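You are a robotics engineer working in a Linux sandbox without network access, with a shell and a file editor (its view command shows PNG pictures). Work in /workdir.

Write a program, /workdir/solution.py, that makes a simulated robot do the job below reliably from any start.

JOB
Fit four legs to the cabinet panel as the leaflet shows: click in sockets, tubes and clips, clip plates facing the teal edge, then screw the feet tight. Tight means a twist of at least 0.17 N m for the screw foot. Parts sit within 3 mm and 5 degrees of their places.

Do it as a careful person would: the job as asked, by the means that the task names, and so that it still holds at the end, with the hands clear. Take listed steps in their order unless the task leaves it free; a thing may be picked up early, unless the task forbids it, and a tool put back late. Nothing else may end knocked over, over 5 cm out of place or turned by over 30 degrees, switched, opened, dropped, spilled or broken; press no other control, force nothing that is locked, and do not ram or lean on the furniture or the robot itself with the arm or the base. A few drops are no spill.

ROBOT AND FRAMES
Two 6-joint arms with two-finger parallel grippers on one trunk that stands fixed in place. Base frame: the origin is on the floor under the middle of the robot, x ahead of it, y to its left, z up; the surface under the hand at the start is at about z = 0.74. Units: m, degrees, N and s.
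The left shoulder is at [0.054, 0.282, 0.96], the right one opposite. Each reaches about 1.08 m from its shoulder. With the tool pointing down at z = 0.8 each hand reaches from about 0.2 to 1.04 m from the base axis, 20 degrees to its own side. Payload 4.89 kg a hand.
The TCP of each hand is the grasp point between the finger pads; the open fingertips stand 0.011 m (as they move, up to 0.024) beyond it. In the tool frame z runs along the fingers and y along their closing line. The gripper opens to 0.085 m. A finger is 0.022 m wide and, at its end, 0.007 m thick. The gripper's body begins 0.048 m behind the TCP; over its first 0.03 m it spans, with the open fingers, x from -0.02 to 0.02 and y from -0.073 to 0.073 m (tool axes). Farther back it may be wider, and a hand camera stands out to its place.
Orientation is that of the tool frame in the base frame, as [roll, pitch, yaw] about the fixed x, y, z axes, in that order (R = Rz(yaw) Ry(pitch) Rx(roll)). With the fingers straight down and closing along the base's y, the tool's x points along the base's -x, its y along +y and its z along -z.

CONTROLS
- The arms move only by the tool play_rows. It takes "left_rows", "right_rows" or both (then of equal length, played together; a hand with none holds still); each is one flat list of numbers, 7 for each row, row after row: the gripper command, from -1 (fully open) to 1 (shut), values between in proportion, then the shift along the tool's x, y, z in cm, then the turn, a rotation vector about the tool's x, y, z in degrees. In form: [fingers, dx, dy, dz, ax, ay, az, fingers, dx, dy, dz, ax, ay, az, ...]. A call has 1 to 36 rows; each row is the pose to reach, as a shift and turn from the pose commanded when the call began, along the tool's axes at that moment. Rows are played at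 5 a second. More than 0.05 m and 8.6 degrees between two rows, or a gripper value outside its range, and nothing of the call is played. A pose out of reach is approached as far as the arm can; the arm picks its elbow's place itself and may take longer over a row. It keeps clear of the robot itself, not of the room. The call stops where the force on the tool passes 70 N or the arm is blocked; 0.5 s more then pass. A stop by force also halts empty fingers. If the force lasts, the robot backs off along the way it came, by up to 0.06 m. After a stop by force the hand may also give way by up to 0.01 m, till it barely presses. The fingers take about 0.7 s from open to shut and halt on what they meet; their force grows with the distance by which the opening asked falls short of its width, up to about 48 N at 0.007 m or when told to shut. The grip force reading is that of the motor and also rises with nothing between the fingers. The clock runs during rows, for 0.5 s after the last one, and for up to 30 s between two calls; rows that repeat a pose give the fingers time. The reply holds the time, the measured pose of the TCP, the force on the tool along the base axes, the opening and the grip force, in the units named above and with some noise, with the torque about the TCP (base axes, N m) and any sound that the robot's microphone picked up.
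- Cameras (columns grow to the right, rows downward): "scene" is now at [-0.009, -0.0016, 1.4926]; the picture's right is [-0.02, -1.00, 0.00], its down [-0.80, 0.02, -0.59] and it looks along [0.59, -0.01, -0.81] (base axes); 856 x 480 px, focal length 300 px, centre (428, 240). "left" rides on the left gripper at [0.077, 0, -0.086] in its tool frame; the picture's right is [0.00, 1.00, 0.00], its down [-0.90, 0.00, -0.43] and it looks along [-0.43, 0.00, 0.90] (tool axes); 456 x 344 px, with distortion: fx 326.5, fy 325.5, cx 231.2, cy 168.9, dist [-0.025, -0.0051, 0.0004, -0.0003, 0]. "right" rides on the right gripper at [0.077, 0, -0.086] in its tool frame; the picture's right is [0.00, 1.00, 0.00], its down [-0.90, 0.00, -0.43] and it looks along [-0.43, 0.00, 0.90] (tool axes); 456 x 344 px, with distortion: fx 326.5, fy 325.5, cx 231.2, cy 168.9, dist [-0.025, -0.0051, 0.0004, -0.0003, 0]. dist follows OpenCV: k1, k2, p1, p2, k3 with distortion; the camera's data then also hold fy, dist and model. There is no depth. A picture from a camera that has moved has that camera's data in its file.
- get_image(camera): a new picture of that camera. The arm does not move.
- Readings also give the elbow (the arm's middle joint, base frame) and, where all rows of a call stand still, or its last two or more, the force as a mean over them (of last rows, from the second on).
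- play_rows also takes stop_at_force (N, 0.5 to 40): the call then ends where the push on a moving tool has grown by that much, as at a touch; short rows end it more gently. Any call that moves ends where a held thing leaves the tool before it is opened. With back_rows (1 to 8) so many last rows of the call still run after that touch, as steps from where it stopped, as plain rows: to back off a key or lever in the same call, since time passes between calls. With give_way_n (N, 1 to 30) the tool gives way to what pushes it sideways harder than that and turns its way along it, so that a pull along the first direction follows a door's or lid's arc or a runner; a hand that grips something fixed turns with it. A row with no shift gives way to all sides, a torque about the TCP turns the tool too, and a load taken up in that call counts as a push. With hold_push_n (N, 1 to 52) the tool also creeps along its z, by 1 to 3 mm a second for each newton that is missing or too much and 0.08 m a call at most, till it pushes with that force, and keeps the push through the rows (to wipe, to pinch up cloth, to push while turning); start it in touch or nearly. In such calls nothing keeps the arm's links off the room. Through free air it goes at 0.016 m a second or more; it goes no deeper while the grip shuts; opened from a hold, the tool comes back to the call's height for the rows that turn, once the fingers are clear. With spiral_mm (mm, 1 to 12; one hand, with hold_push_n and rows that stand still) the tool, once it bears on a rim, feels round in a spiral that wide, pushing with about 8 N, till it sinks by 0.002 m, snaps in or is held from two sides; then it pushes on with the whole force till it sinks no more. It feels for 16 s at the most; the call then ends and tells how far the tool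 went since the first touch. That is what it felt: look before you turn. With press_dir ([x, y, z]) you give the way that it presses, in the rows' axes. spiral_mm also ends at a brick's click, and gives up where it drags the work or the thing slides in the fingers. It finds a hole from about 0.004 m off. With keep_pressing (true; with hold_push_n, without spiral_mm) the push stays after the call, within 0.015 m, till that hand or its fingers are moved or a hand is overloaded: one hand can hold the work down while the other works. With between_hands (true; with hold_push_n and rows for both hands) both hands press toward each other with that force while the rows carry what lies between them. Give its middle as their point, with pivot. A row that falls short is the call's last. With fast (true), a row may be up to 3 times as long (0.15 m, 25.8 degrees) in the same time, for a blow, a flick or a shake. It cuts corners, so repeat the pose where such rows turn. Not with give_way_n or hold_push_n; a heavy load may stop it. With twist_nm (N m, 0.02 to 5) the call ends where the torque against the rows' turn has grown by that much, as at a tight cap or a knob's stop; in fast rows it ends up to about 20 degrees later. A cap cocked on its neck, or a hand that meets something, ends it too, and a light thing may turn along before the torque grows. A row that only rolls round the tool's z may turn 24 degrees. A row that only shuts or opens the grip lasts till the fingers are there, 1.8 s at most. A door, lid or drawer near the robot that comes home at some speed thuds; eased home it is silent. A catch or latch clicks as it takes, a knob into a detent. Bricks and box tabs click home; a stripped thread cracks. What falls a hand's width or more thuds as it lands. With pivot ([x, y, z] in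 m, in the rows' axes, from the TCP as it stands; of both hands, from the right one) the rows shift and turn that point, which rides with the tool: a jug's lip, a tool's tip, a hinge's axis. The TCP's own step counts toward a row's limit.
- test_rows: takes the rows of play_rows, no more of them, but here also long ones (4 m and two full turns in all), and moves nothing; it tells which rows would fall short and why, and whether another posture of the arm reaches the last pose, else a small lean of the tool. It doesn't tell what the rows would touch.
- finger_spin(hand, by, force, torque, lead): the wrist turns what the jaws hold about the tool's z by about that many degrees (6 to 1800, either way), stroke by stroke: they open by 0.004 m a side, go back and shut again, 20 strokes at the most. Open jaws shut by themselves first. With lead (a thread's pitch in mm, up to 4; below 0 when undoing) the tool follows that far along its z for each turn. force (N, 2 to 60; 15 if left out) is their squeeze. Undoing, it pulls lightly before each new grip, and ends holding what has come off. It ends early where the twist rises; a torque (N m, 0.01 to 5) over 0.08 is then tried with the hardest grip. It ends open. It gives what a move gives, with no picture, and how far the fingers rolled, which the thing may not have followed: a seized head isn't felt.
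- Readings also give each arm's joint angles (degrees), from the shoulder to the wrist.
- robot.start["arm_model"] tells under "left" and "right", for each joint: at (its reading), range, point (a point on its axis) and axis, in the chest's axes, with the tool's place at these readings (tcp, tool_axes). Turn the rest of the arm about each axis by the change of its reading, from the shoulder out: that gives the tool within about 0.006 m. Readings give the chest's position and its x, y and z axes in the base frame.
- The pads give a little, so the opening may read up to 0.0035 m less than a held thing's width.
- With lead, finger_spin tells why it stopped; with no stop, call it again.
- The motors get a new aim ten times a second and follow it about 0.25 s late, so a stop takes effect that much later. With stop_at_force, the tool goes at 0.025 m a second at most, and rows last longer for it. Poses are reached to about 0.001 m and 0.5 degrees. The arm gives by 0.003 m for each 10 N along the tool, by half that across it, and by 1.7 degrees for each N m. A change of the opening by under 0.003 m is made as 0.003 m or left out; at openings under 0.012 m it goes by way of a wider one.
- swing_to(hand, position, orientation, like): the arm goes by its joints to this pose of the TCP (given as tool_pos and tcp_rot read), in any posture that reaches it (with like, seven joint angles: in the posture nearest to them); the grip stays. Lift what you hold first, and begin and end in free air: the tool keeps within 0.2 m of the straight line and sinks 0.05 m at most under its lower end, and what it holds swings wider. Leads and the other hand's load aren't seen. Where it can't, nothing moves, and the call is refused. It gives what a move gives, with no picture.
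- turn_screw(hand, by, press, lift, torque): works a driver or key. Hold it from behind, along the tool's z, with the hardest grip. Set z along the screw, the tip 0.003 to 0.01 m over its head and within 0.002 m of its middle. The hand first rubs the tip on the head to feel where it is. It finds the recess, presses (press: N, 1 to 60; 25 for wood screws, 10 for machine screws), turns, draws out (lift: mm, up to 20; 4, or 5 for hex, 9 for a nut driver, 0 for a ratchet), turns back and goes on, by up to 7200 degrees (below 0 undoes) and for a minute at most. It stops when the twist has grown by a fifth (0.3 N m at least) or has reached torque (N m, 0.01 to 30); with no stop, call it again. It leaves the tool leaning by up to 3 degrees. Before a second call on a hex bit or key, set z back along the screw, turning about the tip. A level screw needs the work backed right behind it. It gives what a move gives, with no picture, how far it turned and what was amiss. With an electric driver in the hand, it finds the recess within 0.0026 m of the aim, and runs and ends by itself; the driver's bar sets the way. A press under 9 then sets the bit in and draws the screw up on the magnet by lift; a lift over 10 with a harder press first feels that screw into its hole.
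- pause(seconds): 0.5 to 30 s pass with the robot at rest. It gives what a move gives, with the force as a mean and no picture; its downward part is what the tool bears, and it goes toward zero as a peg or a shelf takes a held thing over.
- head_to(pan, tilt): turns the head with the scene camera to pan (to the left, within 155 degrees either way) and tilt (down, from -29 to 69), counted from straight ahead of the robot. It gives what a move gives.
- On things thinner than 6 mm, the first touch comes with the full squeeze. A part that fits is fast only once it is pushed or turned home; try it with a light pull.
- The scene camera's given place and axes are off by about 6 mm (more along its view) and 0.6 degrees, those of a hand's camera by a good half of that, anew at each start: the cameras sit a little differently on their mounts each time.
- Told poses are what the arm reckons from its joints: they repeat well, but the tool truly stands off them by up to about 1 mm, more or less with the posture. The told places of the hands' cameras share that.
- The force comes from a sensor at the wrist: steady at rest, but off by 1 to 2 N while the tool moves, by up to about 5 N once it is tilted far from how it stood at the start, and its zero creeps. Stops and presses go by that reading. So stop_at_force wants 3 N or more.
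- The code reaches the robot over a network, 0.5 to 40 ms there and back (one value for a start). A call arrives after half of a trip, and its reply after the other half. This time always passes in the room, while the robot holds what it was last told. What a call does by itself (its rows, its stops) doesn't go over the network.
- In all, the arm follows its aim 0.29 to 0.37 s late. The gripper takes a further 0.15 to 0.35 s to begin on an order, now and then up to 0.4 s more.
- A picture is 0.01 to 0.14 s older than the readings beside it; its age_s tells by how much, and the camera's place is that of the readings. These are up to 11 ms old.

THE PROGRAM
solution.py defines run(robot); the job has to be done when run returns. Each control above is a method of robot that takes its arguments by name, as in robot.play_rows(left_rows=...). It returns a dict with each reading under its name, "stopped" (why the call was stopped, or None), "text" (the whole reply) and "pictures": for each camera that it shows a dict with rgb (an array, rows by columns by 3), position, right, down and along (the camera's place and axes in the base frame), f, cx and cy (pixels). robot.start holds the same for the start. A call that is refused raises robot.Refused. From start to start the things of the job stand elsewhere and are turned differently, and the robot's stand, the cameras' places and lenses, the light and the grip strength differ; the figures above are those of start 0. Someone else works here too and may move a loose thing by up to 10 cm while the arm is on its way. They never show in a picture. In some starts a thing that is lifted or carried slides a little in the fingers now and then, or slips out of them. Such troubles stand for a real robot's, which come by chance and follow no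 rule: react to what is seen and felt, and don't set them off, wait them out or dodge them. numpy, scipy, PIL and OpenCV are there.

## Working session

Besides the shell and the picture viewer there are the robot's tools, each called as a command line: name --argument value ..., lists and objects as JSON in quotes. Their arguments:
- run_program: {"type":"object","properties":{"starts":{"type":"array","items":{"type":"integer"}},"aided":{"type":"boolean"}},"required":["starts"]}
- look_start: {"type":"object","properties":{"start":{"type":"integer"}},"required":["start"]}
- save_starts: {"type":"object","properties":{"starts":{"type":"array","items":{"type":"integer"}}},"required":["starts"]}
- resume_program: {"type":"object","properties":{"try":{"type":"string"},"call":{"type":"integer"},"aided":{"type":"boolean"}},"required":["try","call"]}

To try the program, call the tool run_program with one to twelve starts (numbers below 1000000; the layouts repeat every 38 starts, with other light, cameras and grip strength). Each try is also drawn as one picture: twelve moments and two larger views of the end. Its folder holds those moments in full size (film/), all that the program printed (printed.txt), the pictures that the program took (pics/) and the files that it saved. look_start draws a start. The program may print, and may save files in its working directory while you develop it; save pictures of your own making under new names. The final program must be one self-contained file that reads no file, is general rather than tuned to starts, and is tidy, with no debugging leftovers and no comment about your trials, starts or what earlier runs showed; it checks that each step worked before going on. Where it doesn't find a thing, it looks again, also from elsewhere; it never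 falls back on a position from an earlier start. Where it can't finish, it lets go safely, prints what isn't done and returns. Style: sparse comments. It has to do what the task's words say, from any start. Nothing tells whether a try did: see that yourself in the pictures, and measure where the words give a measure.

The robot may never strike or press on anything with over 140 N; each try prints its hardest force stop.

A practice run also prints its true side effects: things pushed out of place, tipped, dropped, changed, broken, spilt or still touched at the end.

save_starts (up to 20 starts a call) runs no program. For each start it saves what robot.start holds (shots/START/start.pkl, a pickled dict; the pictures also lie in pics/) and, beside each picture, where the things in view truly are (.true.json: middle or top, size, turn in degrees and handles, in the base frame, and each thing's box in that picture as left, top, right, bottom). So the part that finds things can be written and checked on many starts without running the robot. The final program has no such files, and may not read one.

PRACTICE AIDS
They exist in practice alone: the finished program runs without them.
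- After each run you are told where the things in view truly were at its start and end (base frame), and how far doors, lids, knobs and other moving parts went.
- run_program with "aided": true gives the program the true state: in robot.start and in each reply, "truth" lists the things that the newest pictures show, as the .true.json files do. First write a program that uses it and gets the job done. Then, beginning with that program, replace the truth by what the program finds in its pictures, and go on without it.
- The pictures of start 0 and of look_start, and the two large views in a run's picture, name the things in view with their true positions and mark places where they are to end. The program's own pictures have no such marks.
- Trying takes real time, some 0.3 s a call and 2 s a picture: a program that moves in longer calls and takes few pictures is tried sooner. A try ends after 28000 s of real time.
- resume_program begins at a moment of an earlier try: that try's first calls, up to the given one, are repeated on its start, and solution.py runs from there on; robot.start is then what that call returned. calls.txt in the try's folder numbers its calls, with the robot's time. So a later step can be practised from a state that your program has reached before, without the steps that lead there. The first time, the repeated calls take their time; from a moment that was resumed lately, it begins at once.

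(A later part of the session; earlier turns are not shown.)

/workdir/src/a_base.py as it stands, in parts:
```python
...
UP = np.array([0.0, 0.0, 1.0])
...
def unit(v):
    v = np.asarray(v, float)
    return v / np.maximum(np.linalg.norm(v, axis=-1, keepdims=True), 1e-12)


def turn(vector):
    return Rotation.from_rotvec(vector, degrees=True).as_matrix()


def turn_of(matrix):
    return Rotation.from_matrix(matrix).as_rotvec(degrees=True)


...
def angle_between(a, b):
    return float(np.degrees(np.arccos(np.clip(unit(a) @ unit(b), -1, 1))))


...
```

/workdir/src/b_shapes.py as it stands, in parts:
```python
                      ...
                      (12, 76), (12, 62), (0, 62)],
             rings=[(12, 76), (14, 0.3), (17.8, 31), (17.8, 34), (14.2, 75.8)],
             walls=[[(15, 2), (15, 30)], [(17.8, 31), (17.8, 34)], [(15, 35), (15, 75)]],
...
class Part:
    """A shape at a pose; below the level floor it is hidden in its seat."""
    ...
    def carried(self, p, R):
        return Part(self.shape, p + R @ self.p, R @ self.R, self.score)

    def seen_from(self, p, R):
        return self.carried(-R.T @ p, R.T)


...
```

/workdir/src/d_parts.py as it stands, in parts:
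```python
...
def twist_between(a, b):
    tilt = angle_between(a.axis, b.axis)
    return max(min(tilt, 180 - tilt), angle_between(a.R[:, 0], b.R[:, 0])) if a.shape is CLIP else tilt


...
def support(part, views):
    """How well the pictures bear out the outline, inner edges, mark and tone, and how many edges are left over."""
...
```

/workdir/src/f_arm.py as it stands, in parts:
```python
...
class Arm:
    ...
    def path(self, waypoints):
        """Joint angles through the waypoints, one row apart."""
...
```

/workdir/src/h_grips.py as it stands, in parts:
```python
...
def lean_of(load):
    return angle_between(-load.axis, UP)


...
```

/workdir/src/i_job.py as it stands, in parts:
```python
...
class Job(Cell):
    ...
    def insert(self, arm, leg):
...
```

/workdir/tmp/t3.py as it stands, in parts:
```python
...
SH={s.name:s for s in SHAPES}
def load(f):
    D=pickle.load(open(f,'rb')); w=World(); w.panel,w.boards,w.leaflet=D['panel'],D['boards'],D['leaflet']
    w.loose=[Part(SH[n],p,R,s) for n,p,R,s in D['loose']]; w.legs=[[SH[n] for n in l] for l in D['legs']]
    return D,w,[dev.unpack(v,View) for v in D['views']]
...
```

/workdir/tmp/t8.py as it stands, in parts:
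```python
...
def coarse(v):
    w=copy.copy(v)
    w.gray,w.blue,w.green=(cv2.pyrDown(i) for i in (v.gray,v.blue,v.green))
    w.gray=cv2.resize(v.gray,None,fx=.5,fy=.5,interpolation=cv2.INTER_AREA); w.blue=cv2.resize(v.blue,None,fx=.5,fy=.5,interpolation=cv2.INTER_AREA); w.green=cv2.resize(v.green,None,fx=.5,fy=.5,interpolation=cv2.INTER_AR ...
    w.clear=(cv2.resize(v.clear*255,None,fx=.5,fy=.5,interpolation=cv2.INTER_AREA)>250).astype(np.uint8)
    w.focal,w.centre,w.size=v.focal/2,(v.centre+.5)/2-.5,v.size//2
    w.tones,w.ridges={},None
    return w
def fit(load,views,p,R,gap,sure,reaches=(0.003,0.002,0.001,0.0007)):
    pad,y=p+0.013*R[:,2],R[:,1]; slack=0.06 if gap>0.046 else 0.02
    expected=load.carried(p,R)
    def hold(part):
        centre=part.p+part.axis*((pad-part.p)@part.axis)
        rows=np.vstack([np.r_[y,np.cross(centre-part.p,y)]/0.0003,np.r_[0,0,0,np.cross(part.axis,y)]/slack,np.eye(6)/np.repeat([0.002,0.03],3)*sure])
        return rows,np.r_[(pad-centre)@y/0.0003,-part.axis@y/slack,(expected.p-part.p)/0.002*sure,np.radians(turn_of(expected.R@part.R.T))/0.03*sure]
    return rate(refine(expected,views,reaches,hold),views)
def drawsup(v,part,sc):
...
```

View /workdir/tmp/m.png

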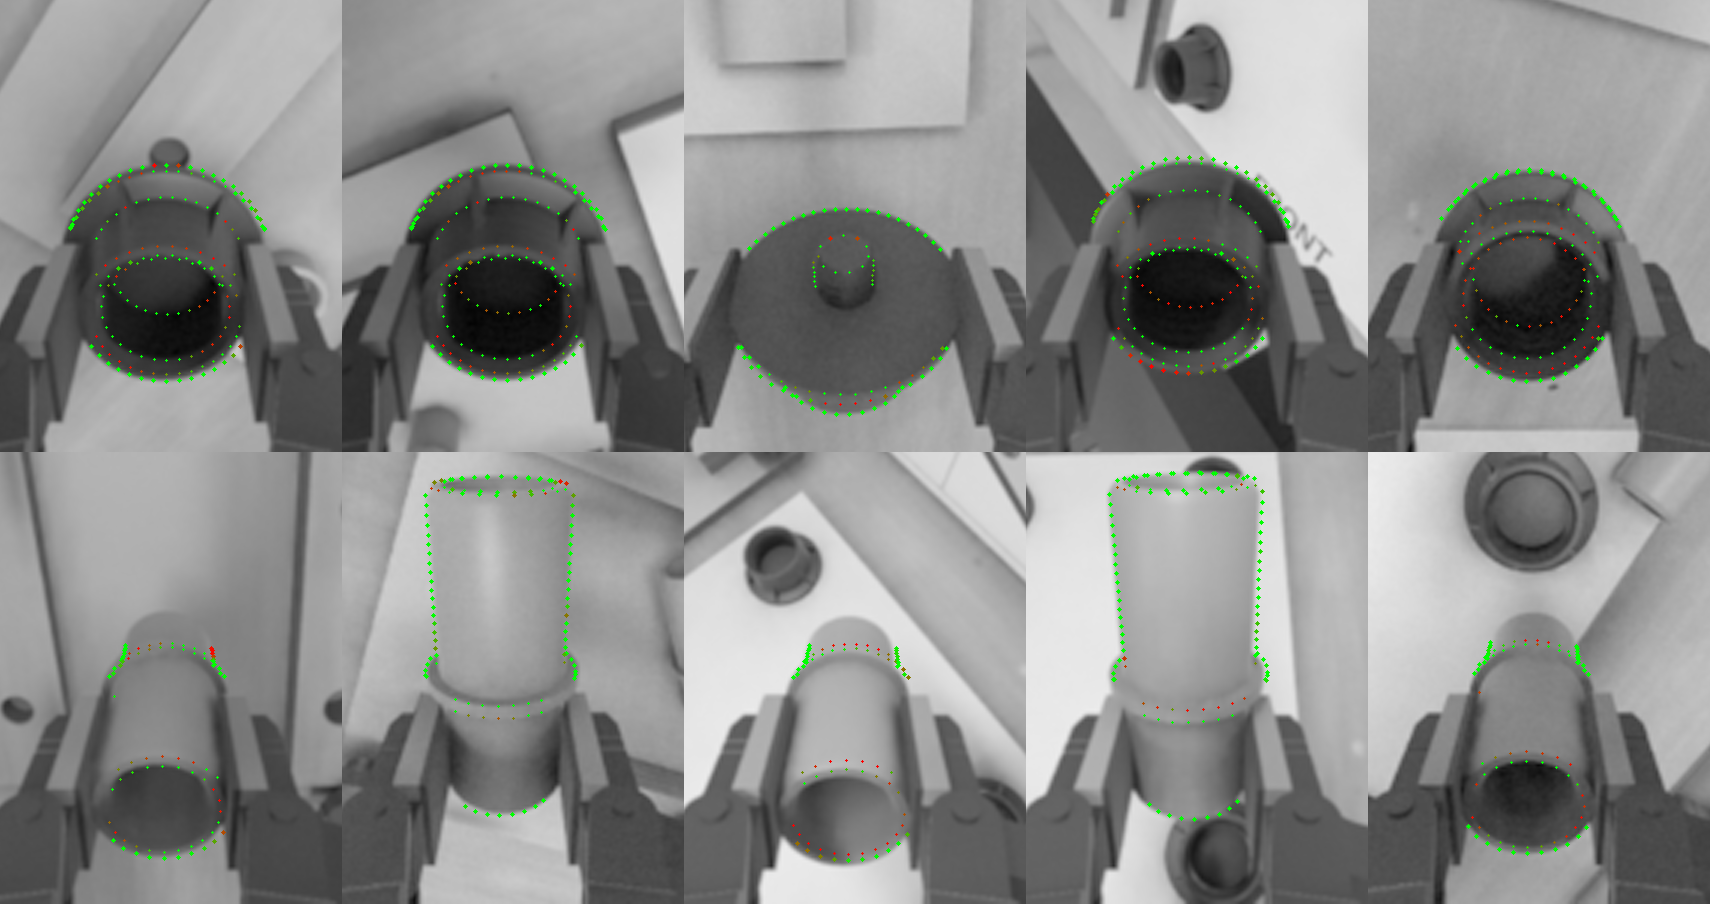

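```bash
cd /workdir; sed -i 's/rings=\[(12, 76), (14, 0.3),/rings=[(12, 76), (14.4, 0.5),/' src/b_shapes.py; cat > tmp/t9.py <<'E'
import sys; sys.path.insert(0,'tmp')
from t8 import *
W=np.array([0.45,0.3,0.25,0,0])
def sc(part,V): part.score=support(part,V)@W; return part
def gauge(ld,V,p,R,gap):
    pivot=0.013*UP
    def cost(part):
        l=part.seen_from(p,R); a=twist_between(l,ld)
        d=np.linalg.norm(l.R.T@(pivot-l.p)-ld.R.T@(pivot-ld.p))
        return part.score-0.001*a-3*d
    c=[sc(fit(ld,V,p,R,gap,1),V)]
    starts=[ld.carried(pivot+[x,0,z]-turn([0,a,0])@pivot,turn([0,a,0])) for a in (0,12,-12,25,-25) for x,z in ((0,0),(0,0.006),(0,0.012),(0.006,0),(-0.006,0))]
    c+=[sc(fit(s,V,p,R,gap,0.2),V) for s in starts]
    return c[0],max(c,key=cost)
rng=np.random.default_rng(1)
for f in sorted(glob.glob(sys.argv[1])):
    D,w,V=load(f)
    if len(V)>1: continue
    n,lp,lR,_=D['old'][0]; ld=Part(SH[n],lp,lR); p,R=D['pose']; tr=ld.carried(p,R)
    t=min(D['truth'],key=lambda t:np.linalg.norm(t['centre']-tr.p))
    if abs(angle_between(tr.axis,UP)-t['tilt'])>10: continue
    C=[coarse(V[0])]; t0=time.time()
    a,b=gauge(ld,C,p,R,D['gap']); s='%s %s %.2f/%.2f d %.1f a %.1f %.1fs|'%(f[-8:-4],n,a.score,b.score,np.linalg.norm(b.p-tr.p)*1e3,twist_between(b,tr),time.time()-t0)
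    for k in range(3):
        an=rng.uniform(-15,15); sh=np.array([rng.uniform(-4,4),0,rng.uniform(-8,2)])/1e3; pv=0.013*UP
        l2=ld.carried(pv+sh-turn([0,an,0])@pv,turn([0,an,0]))
        a,b=gauge(l2,C,p,R,D['gap']); s+=' %.2f/%.2f d %.1f a %.1f |'%(a.score,b.score,np.linalg.norm(b.p-tr.p)*1e3,twist_between(b,tr))
    print(s)
E
python tmp/t9.py 'runs/017*/held*.pkl'
```

```text
0085 socket 0.73/0.73 d 0.1 a 0.0 0.3s| 0.58/0.71 d 2.7 a 0.0 | 0.64/0.73 d 1.9 a 0.2 | 0.63/0.73 d 1.0 a 0.3 |
0088 socket 0.73/0.73 d 0.2 a 0.1 0.3s| 0.52/0.68 d 3.2 a 1.2 | 0.63/0.70 d 2.1 a 1.9 | 0.37/0.69 d 2.6 a 0.8 |
0117 socket 0.74/0.74 d 0.3 a 0.0 0.3s| 0.46/0.70 d 1.7 a 1.3 | 0.54/0.75 d 0.8 a 1.1 | 0.57/0.71 d 4.0 a 0.8 |
0120 socket 0.75/0.77 d 1.5 a 0.3 0.3s| 0.48/0.77 d 1.0 a 1.0 | 0.49/0.77 d 1.8 a 0.4 | 0.48/0.77 d 1.3 a 0.2 |
0146 socket 0.73/0.73 d 0.1 a 0.2 0.3s| 0.47/0.73 d 0.4 a 0.4 | 0.45/0.73 d 0.9 a 1.1 | 0.71/0.73 d 0.4 a 0.8 |
0149 socket 0.71/0.72 d 1.3 a 1.5 0.3s| 0.71/0.72 d 1.3 a 1.5 | 0.44/0.72 d 1.4 a 1.5 | 0.65/0.72 d 0.5 a 0.2 |
0161 socket 0.71/0.71 d 0.5 a 0.2 0.3s| 0.44/0.73 d 3.8 a 2.0 | 0.42/0.72 d 2.7 a 0.5 | 0.43/0.71 d 2.6 a 0.6 |
0164 socket 0.75/0.75 d 0.8 a 0.0 0.3s| 0.47/0.71 d 2.6 a 0.8 | 0.68/0.73 d 1.8 a 0.4 | 0.59/0.73 d 1.9 a 0.2 |
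0203 socket 0.71/0.71 d 0.2 a 0.0 0.3s| 0.59/0.71 d 4.2 a 2.9 | 0.60/0.70 d 0.7 a 0.3 | 0.41/0.71 d 0.4 a 0.3 |
0206 socket 0.75/0.77 d 0.9 a 2.0 0.3s| 0.53/0.75 d 0.8 a 0.3 | 0.69/0.76 d 1.0 a 0.6 | 0.39/0.77 d 0.7 a 1.6 |
0244 tube 0.67/0.67 d 0.5 a 0.2 0.3s| 0.48/0.67 d 1.1 a 2.4 | 0.42/0.64 d 1.7 a 0.7 | 0.44/0.67 d 2.3 a 1.0 |
0247 tube 0.68/0.72 d 1.8 a 0.4 0.3s| 0.50/0.73 d 1.2 a 1.7 | 0.48/0.70 d 3.7 a 0.7 | 0.41/0.72 d 1.1 a 2.5 |
0277 tube 0.77/0.77 d 0.4 a 0.0 0.3s| 0.37/0.77 d 1.0 a 0.7 | 0.66/0.77 d 1.0 a 0.3 | 0.39/0.78 d 0.8 a 0.8 |
0280 tube 0.74/0.75 d 1.0 a 0.1 0.3s| 0.61/0.73 d 0.9 a 0.9 | 0.60/0.81 d 1.1 a 1.1 | 0.59/0.77 d 1.0 a 0.3 |
0292 tube 0.60/0.75 d 2.7 a 0.4 0.2s| 0.48/0.76 d 4.0 a 0.3 | 0.53/0.75 d 4.2 a 0.3 | 0.43/0.76 d 4.1 a 0.2 |
0334 tube 0.82/0.82 d 0.4 a 0.8 0.3s| 0.62/0.82 d 0.4 a 1.2 | 0.44/0.83 d 0.7 a 0.9 | 0.46/0.82 d 0.4 a 0.8 |
0337 tube 0.73/0.73 d 0.6 a 0.1 0.3s| 0.61/0.72 d 1.2 a 0.1 | 0.41/0.72 d 0.8 a 0.7 | 0.39/0.73 d 0.7 a 0.3 |
0349 tube 0.71/0.71 d 1.0 a 0.4 0.2s| 0.58/0.71 d 4.7 a 1.4 | 0.46/0.71 d 4.5 a 1.1 | 0.42/0.73 d 1.3 a 0.2 |
0352 tube 0.73/0.76 d 1.8 a 1.3 0.2s| 0.57/0.74 d 3.1 a 1.0 | 0.61/0.77 d 1.8 a 1.6 | 0.49/0.74 d 3.3 a 1.3 |
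0380 tube 0.79/0.79 d 0.3 a 0.4 0.3s| 0.69/0.78 d 1.0 a 1.4 | 0.57/0.78 d 1.0 a 0.7 | 0.50/0.76 d 1.1 a 1.8 |
0383 tube 0.74/0.78 d 1.4 a 0.6 0.3s| 0.39/0.75 d 1.1 a 1.2 | 0.36/0.78 d 1.4 a 0.6 | 0.40/0.79 d 1.6 a 0.8 |
0395 tube 0.65/0.76 d 2.8 a 0.5 0.2s| 0.38/0.77 d 4.0 a 0.2 | 0.66/0.75 d 4.3 a 0.2 | 0.75/0.75 d 4.0 a 1.5 |
0520 tube 0.69/0.69 d 0.3 a 0.2 0.3s| 0.54/0.64 d 6.5 a 9.1 | 0.57/0.66 d 1.6 a 2.4 | 0.45/0.69 d 1.6 a 1.6 |
0523 tube 0.70/0.75 d 1.5 a 1.7 0.3s| 0.64/0.74 d 1.3 a 1.6 | 0.50/0.74 d 1.5 a 1.8 | 0.47/0.75 d 2.3 a 1.8 |
0535 tube 0.74/0.74 d 1.3 a 0.4 0.2s| 0.51/0.73 d 3.8 a 1.0 | 0.74/0.74 d 2.6 a 2.1 | 0.40/0.73 d 2.8 a 1.1 |
0538 tube 0.75/0.75 d 0.3 a 0.1 0.2s| 0.52/0.72 d 1.7 a 1.8 | 0.33/0.72 d 1.7 a 1.3 | 0.69/0.72 d 1.7 a 0.6 |
```

```bash
cd /workdir; cat > tmp/t10.py <<'E'
import sys; sys.path.insert(0,'tmp')
from t8 import *
ims=[]
for f in sorted(glob.glob(sys.argv[1])):
    D,w,V=load(f)
    if len(V)>1: continue
    n,lp,lR,_=D['old'][0]; ld=Part(SH[n],lp,lR); p,R=D['pose']; tr=ld.carried(p,R)
    t=min(D['truth'],key=lambda t:np.linalg.norm(t['centre']-tr.p))
    if abs(angle_between(tr.axis,UP)-t['tilt'])>10: continue
    C=[coarse(V[0])]; l=ld
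    for k in range(4): b=fit(l,C,p,R,D['gap'],0.2); l=b.seen_from(p,R)
    ray=unit(b.p-V[0].position); e=(b.p-t['centre'])*1e3
    print(f[-8:-4],n,'lean %.0f'%lean_of(ld) if 0 else round(angle_between(-ld.axis,UP)),'cam',(R.T@(V[0].position-p)*1e3).round(1),'err tool',(R.T@e).round(1),'depth %.1f'%(e@ray),'prior',(R.T@(tr.p-t['centre'])*1e3).round(1),'a %.1f'%twist_between(b,tr))
    if f[-8:-4] in sys.argv[2:]: ims+=[drawsup(V[0],tr,2),drawsup(V[0],b,2)]
if ims: mgrid(ims,4,1)
E
python tmp/t10.py 'runs/017*/held*.pkl' 0292 0349
```

```text
0085 socket 0 cam [ 75.9   2.4 -84.9] err tool [ 1.8 -0.1 -3.1] depth -3.5 prior [ 0.3 -0.1  0. ] a 0.7
0088 socket 0 cam [ 75.9   2.3 -85.1] err tool [ 2.  -0.  -2.9] depth -3.5 prior [ 0.8 -0.1  0. ] a 0.5
0117 socket 0 cam [ 76.4   2.8 -85. ] err tool [ 1.7 -0.5 -3.1] depth -3.5 prior [-0.3 -0.5  0.3] a 1.0
0120 socket 0 cam [ 76.2   2.8 -85.1] err tool [ 1.8  0.2 -3.2] depth -3.6 prior [0.2 0.1 0.4] a 0.9
0146 socket 105 cam [ 73.6   3.2 -87.1] err tool [-1.9  0.4  0.1] depth 1.3 prior [-1.3  0.3 -0.4] a 1.2
0149 socket 105 cam [ 74.3   2.7 -87.9] err tool [-1.9 -0.4 -0.3] depth 0.9 prior [-2.3 -0.4 -0. ] a 0.2
0161 socket 0 cam [ 73.9   3.5 -85. ] err tool [-1.9 -0.6  0.2] depth 1.2 prior [ 0.  -0.6 -2.3] a 0.1
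0164 socket 0 cam [ 74.4   3.6 -85.4] err tool [-0.5 -0.2 -3.1] depth -2.3 prior [-1.  -0.2 -1. ] a 1.8
0203 socket 15 cam [ 73.4   3.2 -86.6] err tool [ 0.  -0.2 -4.7] depth -3.8 prior [-1.9 -0.3 -0.5] a 1.5
0206 socket 15 cam [ 73.9   3.4 -87.2] err tool [-1.4  0.2 -0.3] depth 0.6 prior [-1.6  0.3  0.5] a 0.4
0244 tube 0 cam [ 74.9   2.8 -85.2] err tool [ 1.   0.  -3.8] depth -3.7 prior [-1.1  0.   0.6] a 1.2
0247 tube 0 cam [ 75.7   2.4 -85.2] err tool [ 2.2 -0.2 -2.7] depth -3.5 prior [-1.2 -0.2  0.2] a 1.1
0277 tube 90 cam [ 74.6   3.3 -87. ] err tool [-0.7  0.5 -0.4] depth -0.0 prior [-0.3  0.4 -1.2] a 0.4
0280 tube 90 cam [ 73.9   3.5 -87. ] err tool [-1.1  0.4 -0.5] depth 0.0 prior [-0.3  0.5 -0.8] a 0.2
0292 tube 0 cam [ 74.9   2.7 -85.7] err tool [ 1.1 -0.2 -4.3] depth -4.2 prior [ 1.1 -0.2  0.5] a 0.6
0334 tube 90 cam [ 74.9   3.  -85.1] err tool [-0.  -0.1 -0.8] depth -0.7 prior [-0.1  0.2 -0.5] a 0.8
0337 tube 90 cam [ 75.3   2.5 -85.2] err tool [-0.  -0.4 -1.2] depth -1.1 prior [-0.6 -0.4 -0.5] a 0.1
0349 tube 0 cam [ 73.9   2.8 -87.5] err tool [ 1.3  0.  -5.2] depth -5.0 prior [ 0.2  0.  -0.2] a 1.5
0352 tube 0 cam [ 73.3   2.8 -87.2] err tool [ 0.6  0.  -3.2] depth -3.0 prior [-0.5 -0.1  0.1] a 1.5
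0380 tube 90 cam [ 74.3   3.4 -87. ] err tool [-0.7 -0.1 -0.4] depth -0.1 prior [-0.3 -0.2 -1.5] a 1.1
0383 tube 90 cam [ 74.    3.2 -87.3] err tool [-1.  -0.1 -1. ] depth -0.5 prior [-0.6  0.1 -2. ] a 0.8
0395 tube 0 cam [ 75.    2.8 -85.7] err tool [ 1.6  0.3 -4.5] depth -4.6 prior [1.4 0.3 0.7] a 1.2
0520 tube 90 cam [ 75.8   5.2 -85. ] err tool [ 1.1 -0.4 -1. ] depth -1.4 prior [-0.  -0.5  0.3] a 1.9
0523 tube 89 cam [ 75.9   2.7 -84.3] err tool [ 0.8 -0.3  0. ] depth -0.3 prior [ 1.   0.5 -0.8] a 1.7
0535 tube 0 cam [ 73.4   2.7 -87.5] err tool [ 0.3 -0.3 -4.1] depth -3.6 prior [ 0.3 -0.2 -0. ] a 1.1
0538 tube 1 cam [ 73.6   2.9 -86.9] err tool [ 0.2 -0.3 -3.6] depth -3.2 prior [-1.2 -0.2 -1.1] a 1.6
```

View /workdir/tmp/m.png

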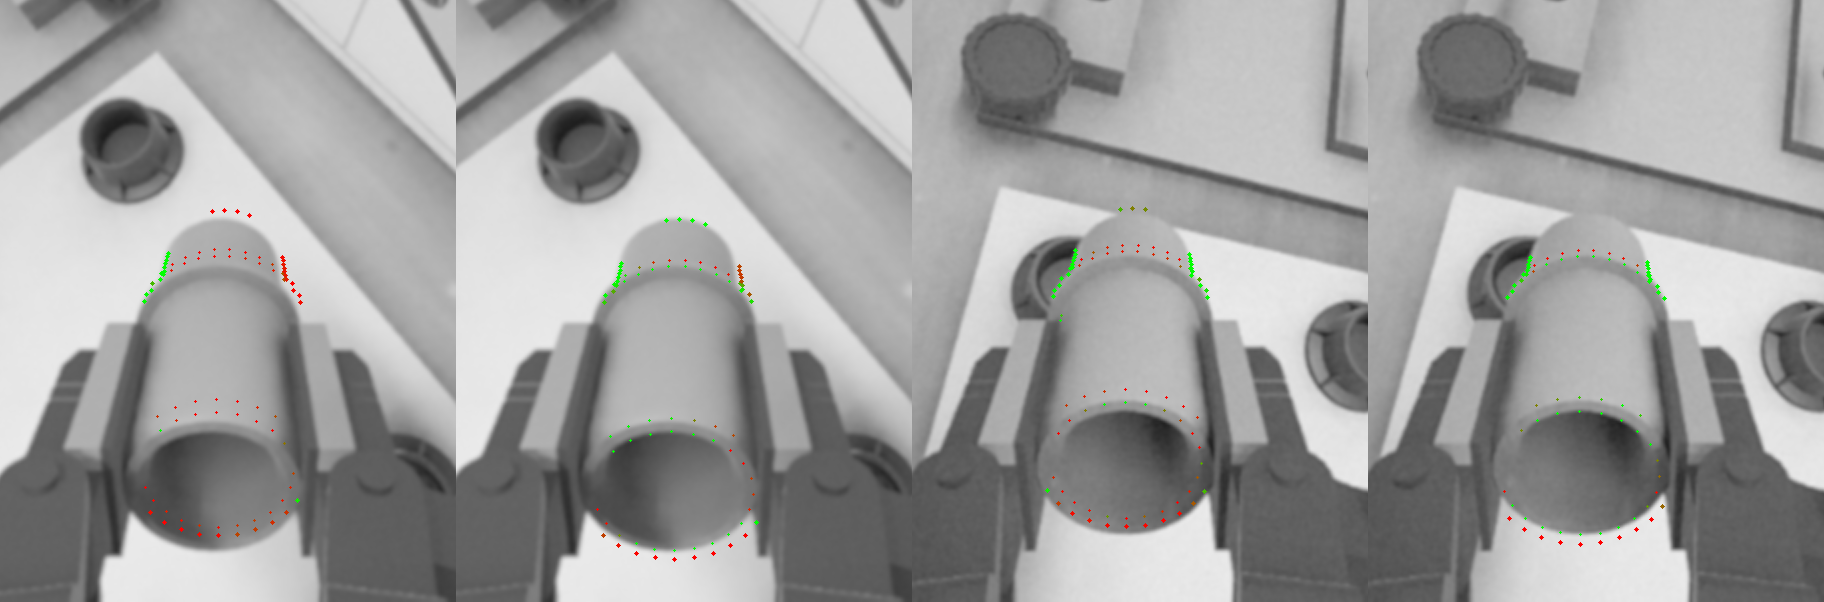

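```bash
cd /workdir; cat > tmp/t11.py <<'E'
import sys; sys.path.insert(0,'tmp')
from t8 import *
seen=set()
for f in sorted(glob.glob(sys.argv[1]))[:int(sys.argv[2])]:
    D,w,V=load(f)
    for v in V[:1]:
        p,R=v.tool; c,A=v.told
        m=R.T@(c-p)*1e3; a=turn_of(R.T@A)
        pic=v.picture
        print(f[-8:-4],'p',(p*1e3).round(0),'rpy',Rotation.from_matrix(R).as_euler('xyz',degrees=True).round(0),'cam',m.round(1),'base d',(R@(m-[77,0,-86])).round(1),'rot',a.round(2),pic.get('age_s'),round(pic['f'],1))
E
python tmp/t11.py 'runs/017*/held*.pkl' 30; sed -n 80,92p runs/017_start6/calls.txt | cut -c1-200
```

```text
0085 p [ 404. -320.  877.] rpy [180.  -1. 126.] cam [ 77.4  -1.4 -86.3] base d [-1.4 -0.5  0.3] rot [-20.02 -19.93  88.31] 0.041 326.5
0088 p [432. 127. 829.] rpy [-180.    0.  135.] cam [ 77.4  -1.5 -86.4] base d [-1.3 -0.8  0.4] rot [-20.11 -19.91  88.34] 0.052 326.5
0117 p [ 344. -147.  875.] rpy [180.  -1. 158.] cam [ 77.9  -1.  -86.3] base d [-1.2 -0.6  0.3] rot [-20.06 -20.    88.35] 0.052 326.5
0120 p [440. -75. 831.] rpy [180.  -0. 150.] cam [ 77.6  -1.  -86.4] base d [-1.1 -0.6  0.4] rot [-20.06 -20.    88.29] 0.026 326.5
0146 p [384. 520. 859.] rpy [177.  -5. -91.] cam [ 76.2   0.7 -86.3] base d [-0.6  0.8  0.3] rot [-19.96 -19.99  88.37] 0.033 326.5
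0149 p [452.  12. 888.] rpy [180.  52. 115.] cam [ 76.9   0.2 -87.1] base d [-0.2  0.8  0.7] rot [-20.02 -19.96  88.44] 0.023 326.5
0153 p [453.  13. 888.] rpy [180.  52. 115.] cam [ 76.8  -0.1 -87.1] base d [-0.4  0.6  0.8] rot [-20.03 -19.89  88.41] 0.03 326.5
0161 p [466. -18. 898.] rpy [-126.   -1.   23.] cam [ 75.4  -0.3 -86.3] base d [-1.4 -0.7  0.5] rot [-19.97 -20.    88.29] 0.04 326.5
0164 p [523. -83. 832.] rpy [180.   0.  45.] cam [ 75.9  -0.2 -86.7] base d [-0.9 -0.6  0.7] rot [-19.92 -19.95  88.37] 0.042 326.5
0203 p [568. 548. 862.] rpy [171.  11. -75.] cam [ 76.1   0.7 -85.9] base d [-0.9  0.7  0.1] rot [-19.89 -19.98  88.28] 0.041 326.5
0206 p [562. 196. 832.] rpy [-180.  -15. -105.] cam [ 76.5   0.8 -86.4] base d [-0.7  0.8  0.3] rot [-19.97 -20.1   88.26] 0.026 326.5
0244 p [ 489. -256.  900.] rpy [-180.   -0.   87.] cam [ 76.3  -1.  -86.5] base d [-1.  -0.6  0.5] rot [-19.98 -19.96  88.36] 0.044 326.5
0247 p [432. 128. 880.] rpy [180.  -0. 135.] cam [ 77.2  -1.4 -86.5] base d [-1.1 -0.8  0.5] rot [-20.04 -19.91  88.31] 0.043 326.5
0277 p [493. 295. 868.] rpy [-180.   -0. -160.] cam [ 77.3   0.8 -86.2] base d [-0.5  0.6  0.2] rot [-20.05 -19.98  88.32] 0.035 326.5
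0280 p [552.  26. 915.] rpy [ 180.  -45. -115.] cam [ 76.6   0.9 -86.3] base d [-0.7  0.8 -0.1] rot [-19.98 -20.11  88.35] 0.039 326.5
0284 p [552.  26. 915.] rpy [ 180.  -45. -115.] cam [ 76.4   0.9 -86.3] base d [-0.6  0.9 -0.2] rot [-19.93 -20.08  88.37] 0.038 326.5
0292 p [532. -19. 941.] rpy [-165.  -43.   44.] cam [ 76.4  -1.1 -87. ] base d [-1.5 -0.3  0.5] rot [-20.   -19.95  88.31] 0.031 326.5
0295 p [ 379. -100.  890.] rpy [180. -28.  60.] cam [ 76.3  -0.9 -86.7] base d [-1.2 -0.3  0.3] rot [-19.99 -19.92  88.38] 0.021 326.5
0334 p [ 670. -342.  854.] rpy [-178.    0.   87.] cam [ 76.4  -0.8 -86.5] base d [-0.9 -0.6  0.5] rot [-19.99 -19.9   88.34] 0.03 326.5
0337 p [541. -29. 917.] rpy [-179.  -45.   89.] cam [ 76.8  -1.3 -86.6] base d [-1.3 -0.5  0.3] rot [-19.99 -19.95  88.3 ] 0.047 326.5
0341 p [541. -29. 916.] rpy [-179.  -45.   89.] cam [ 76.7  -1.1 -86.6] base d [-1.1 -0.6  0.2] rot [-19.88 -19.96  88.29] 0.036 326.5
0349 p [541.  21. 944.] rpy [165. -43. -70.] cam [ 76.6   0.3 -86.8] base d [-0.4  0.8  0.3] rot [-19.94 -20.07  88.37] 0.042 326.5
0352 p [386. -21. 881.] rpy [180.   0. -60.] cam [ 76.    0.3 -86.4] base d [-0.8  0.7  0.4] rot [-19.89 -20.02  88.29] 0.025 326.5
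0380 p [494. 395. 867.] rpy [ 180.   -0. -140.] cam [ 77.    0.8 -86.2] base d [-0.5  0.7  0.2] rot [-20.06 -20.02  88.36] 0.045 326.5
0383 p [552.  25. 916.] rpy [ 180.  -45. -115.] cam [ 76.7   0.7 -86.5] base d [-0.4  0.8  0.1] rot [-19.94 -20.03  88.36] 0.048 326.5
0387 p [553.  26. 916.] rpy [ 180.  -45. -115.] cam [ 76.8   0.6 -86.5] base d [-0.4  0.7  0.2] rot [-19.96 -20.09  88.35] 0.047 326.5
0395 p [532. -20. 941.] rpy [-165.  -42.   44.] cam [ 76.5  -1.  -87. ] base d [-1.3 -0.3  0.6] rot [-19.97 -19.98  88.29] 0.042 326.5
0398 p [526. -99. 892.] rpy [180. -28.  60.] cam [ 75.9  -0.8 -86.8] base d [-1.3 -0.8  0.2] rot [-19.94 -19.91  88.3 ] 0.021 326.5
0520 p [366. -95. 869.] rpy [-179.    7.  -95.] cam [ 77.3   1.4 -86.3] base d [-1.4 -0.2  0.2] rot [-20.05 -20.04  88.28] 0.025 326.5
0523 p [562. -18. 914.] rpy [179. -44. 142.] cam [ 77.4  -1.1 -85.7] base d [-1.1 -0.6  0. ] rot [-20.01 -19.93  88.33] 0.052 326.5
80 113.3 s play_rows
81 115.9 s play_rows
82 117.9 s play_rows
83 119.3 s play_rows
84 120.5 s play_rows
85 120.5 s get_image
86 121.3 s test_rows
87 125.1 s play_rows
88 125.1 s get_image
89 126.9 s play_rows
90 128.1 s play_rows
91 129.5 s play_rows
92 131.7 s play_rows
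```

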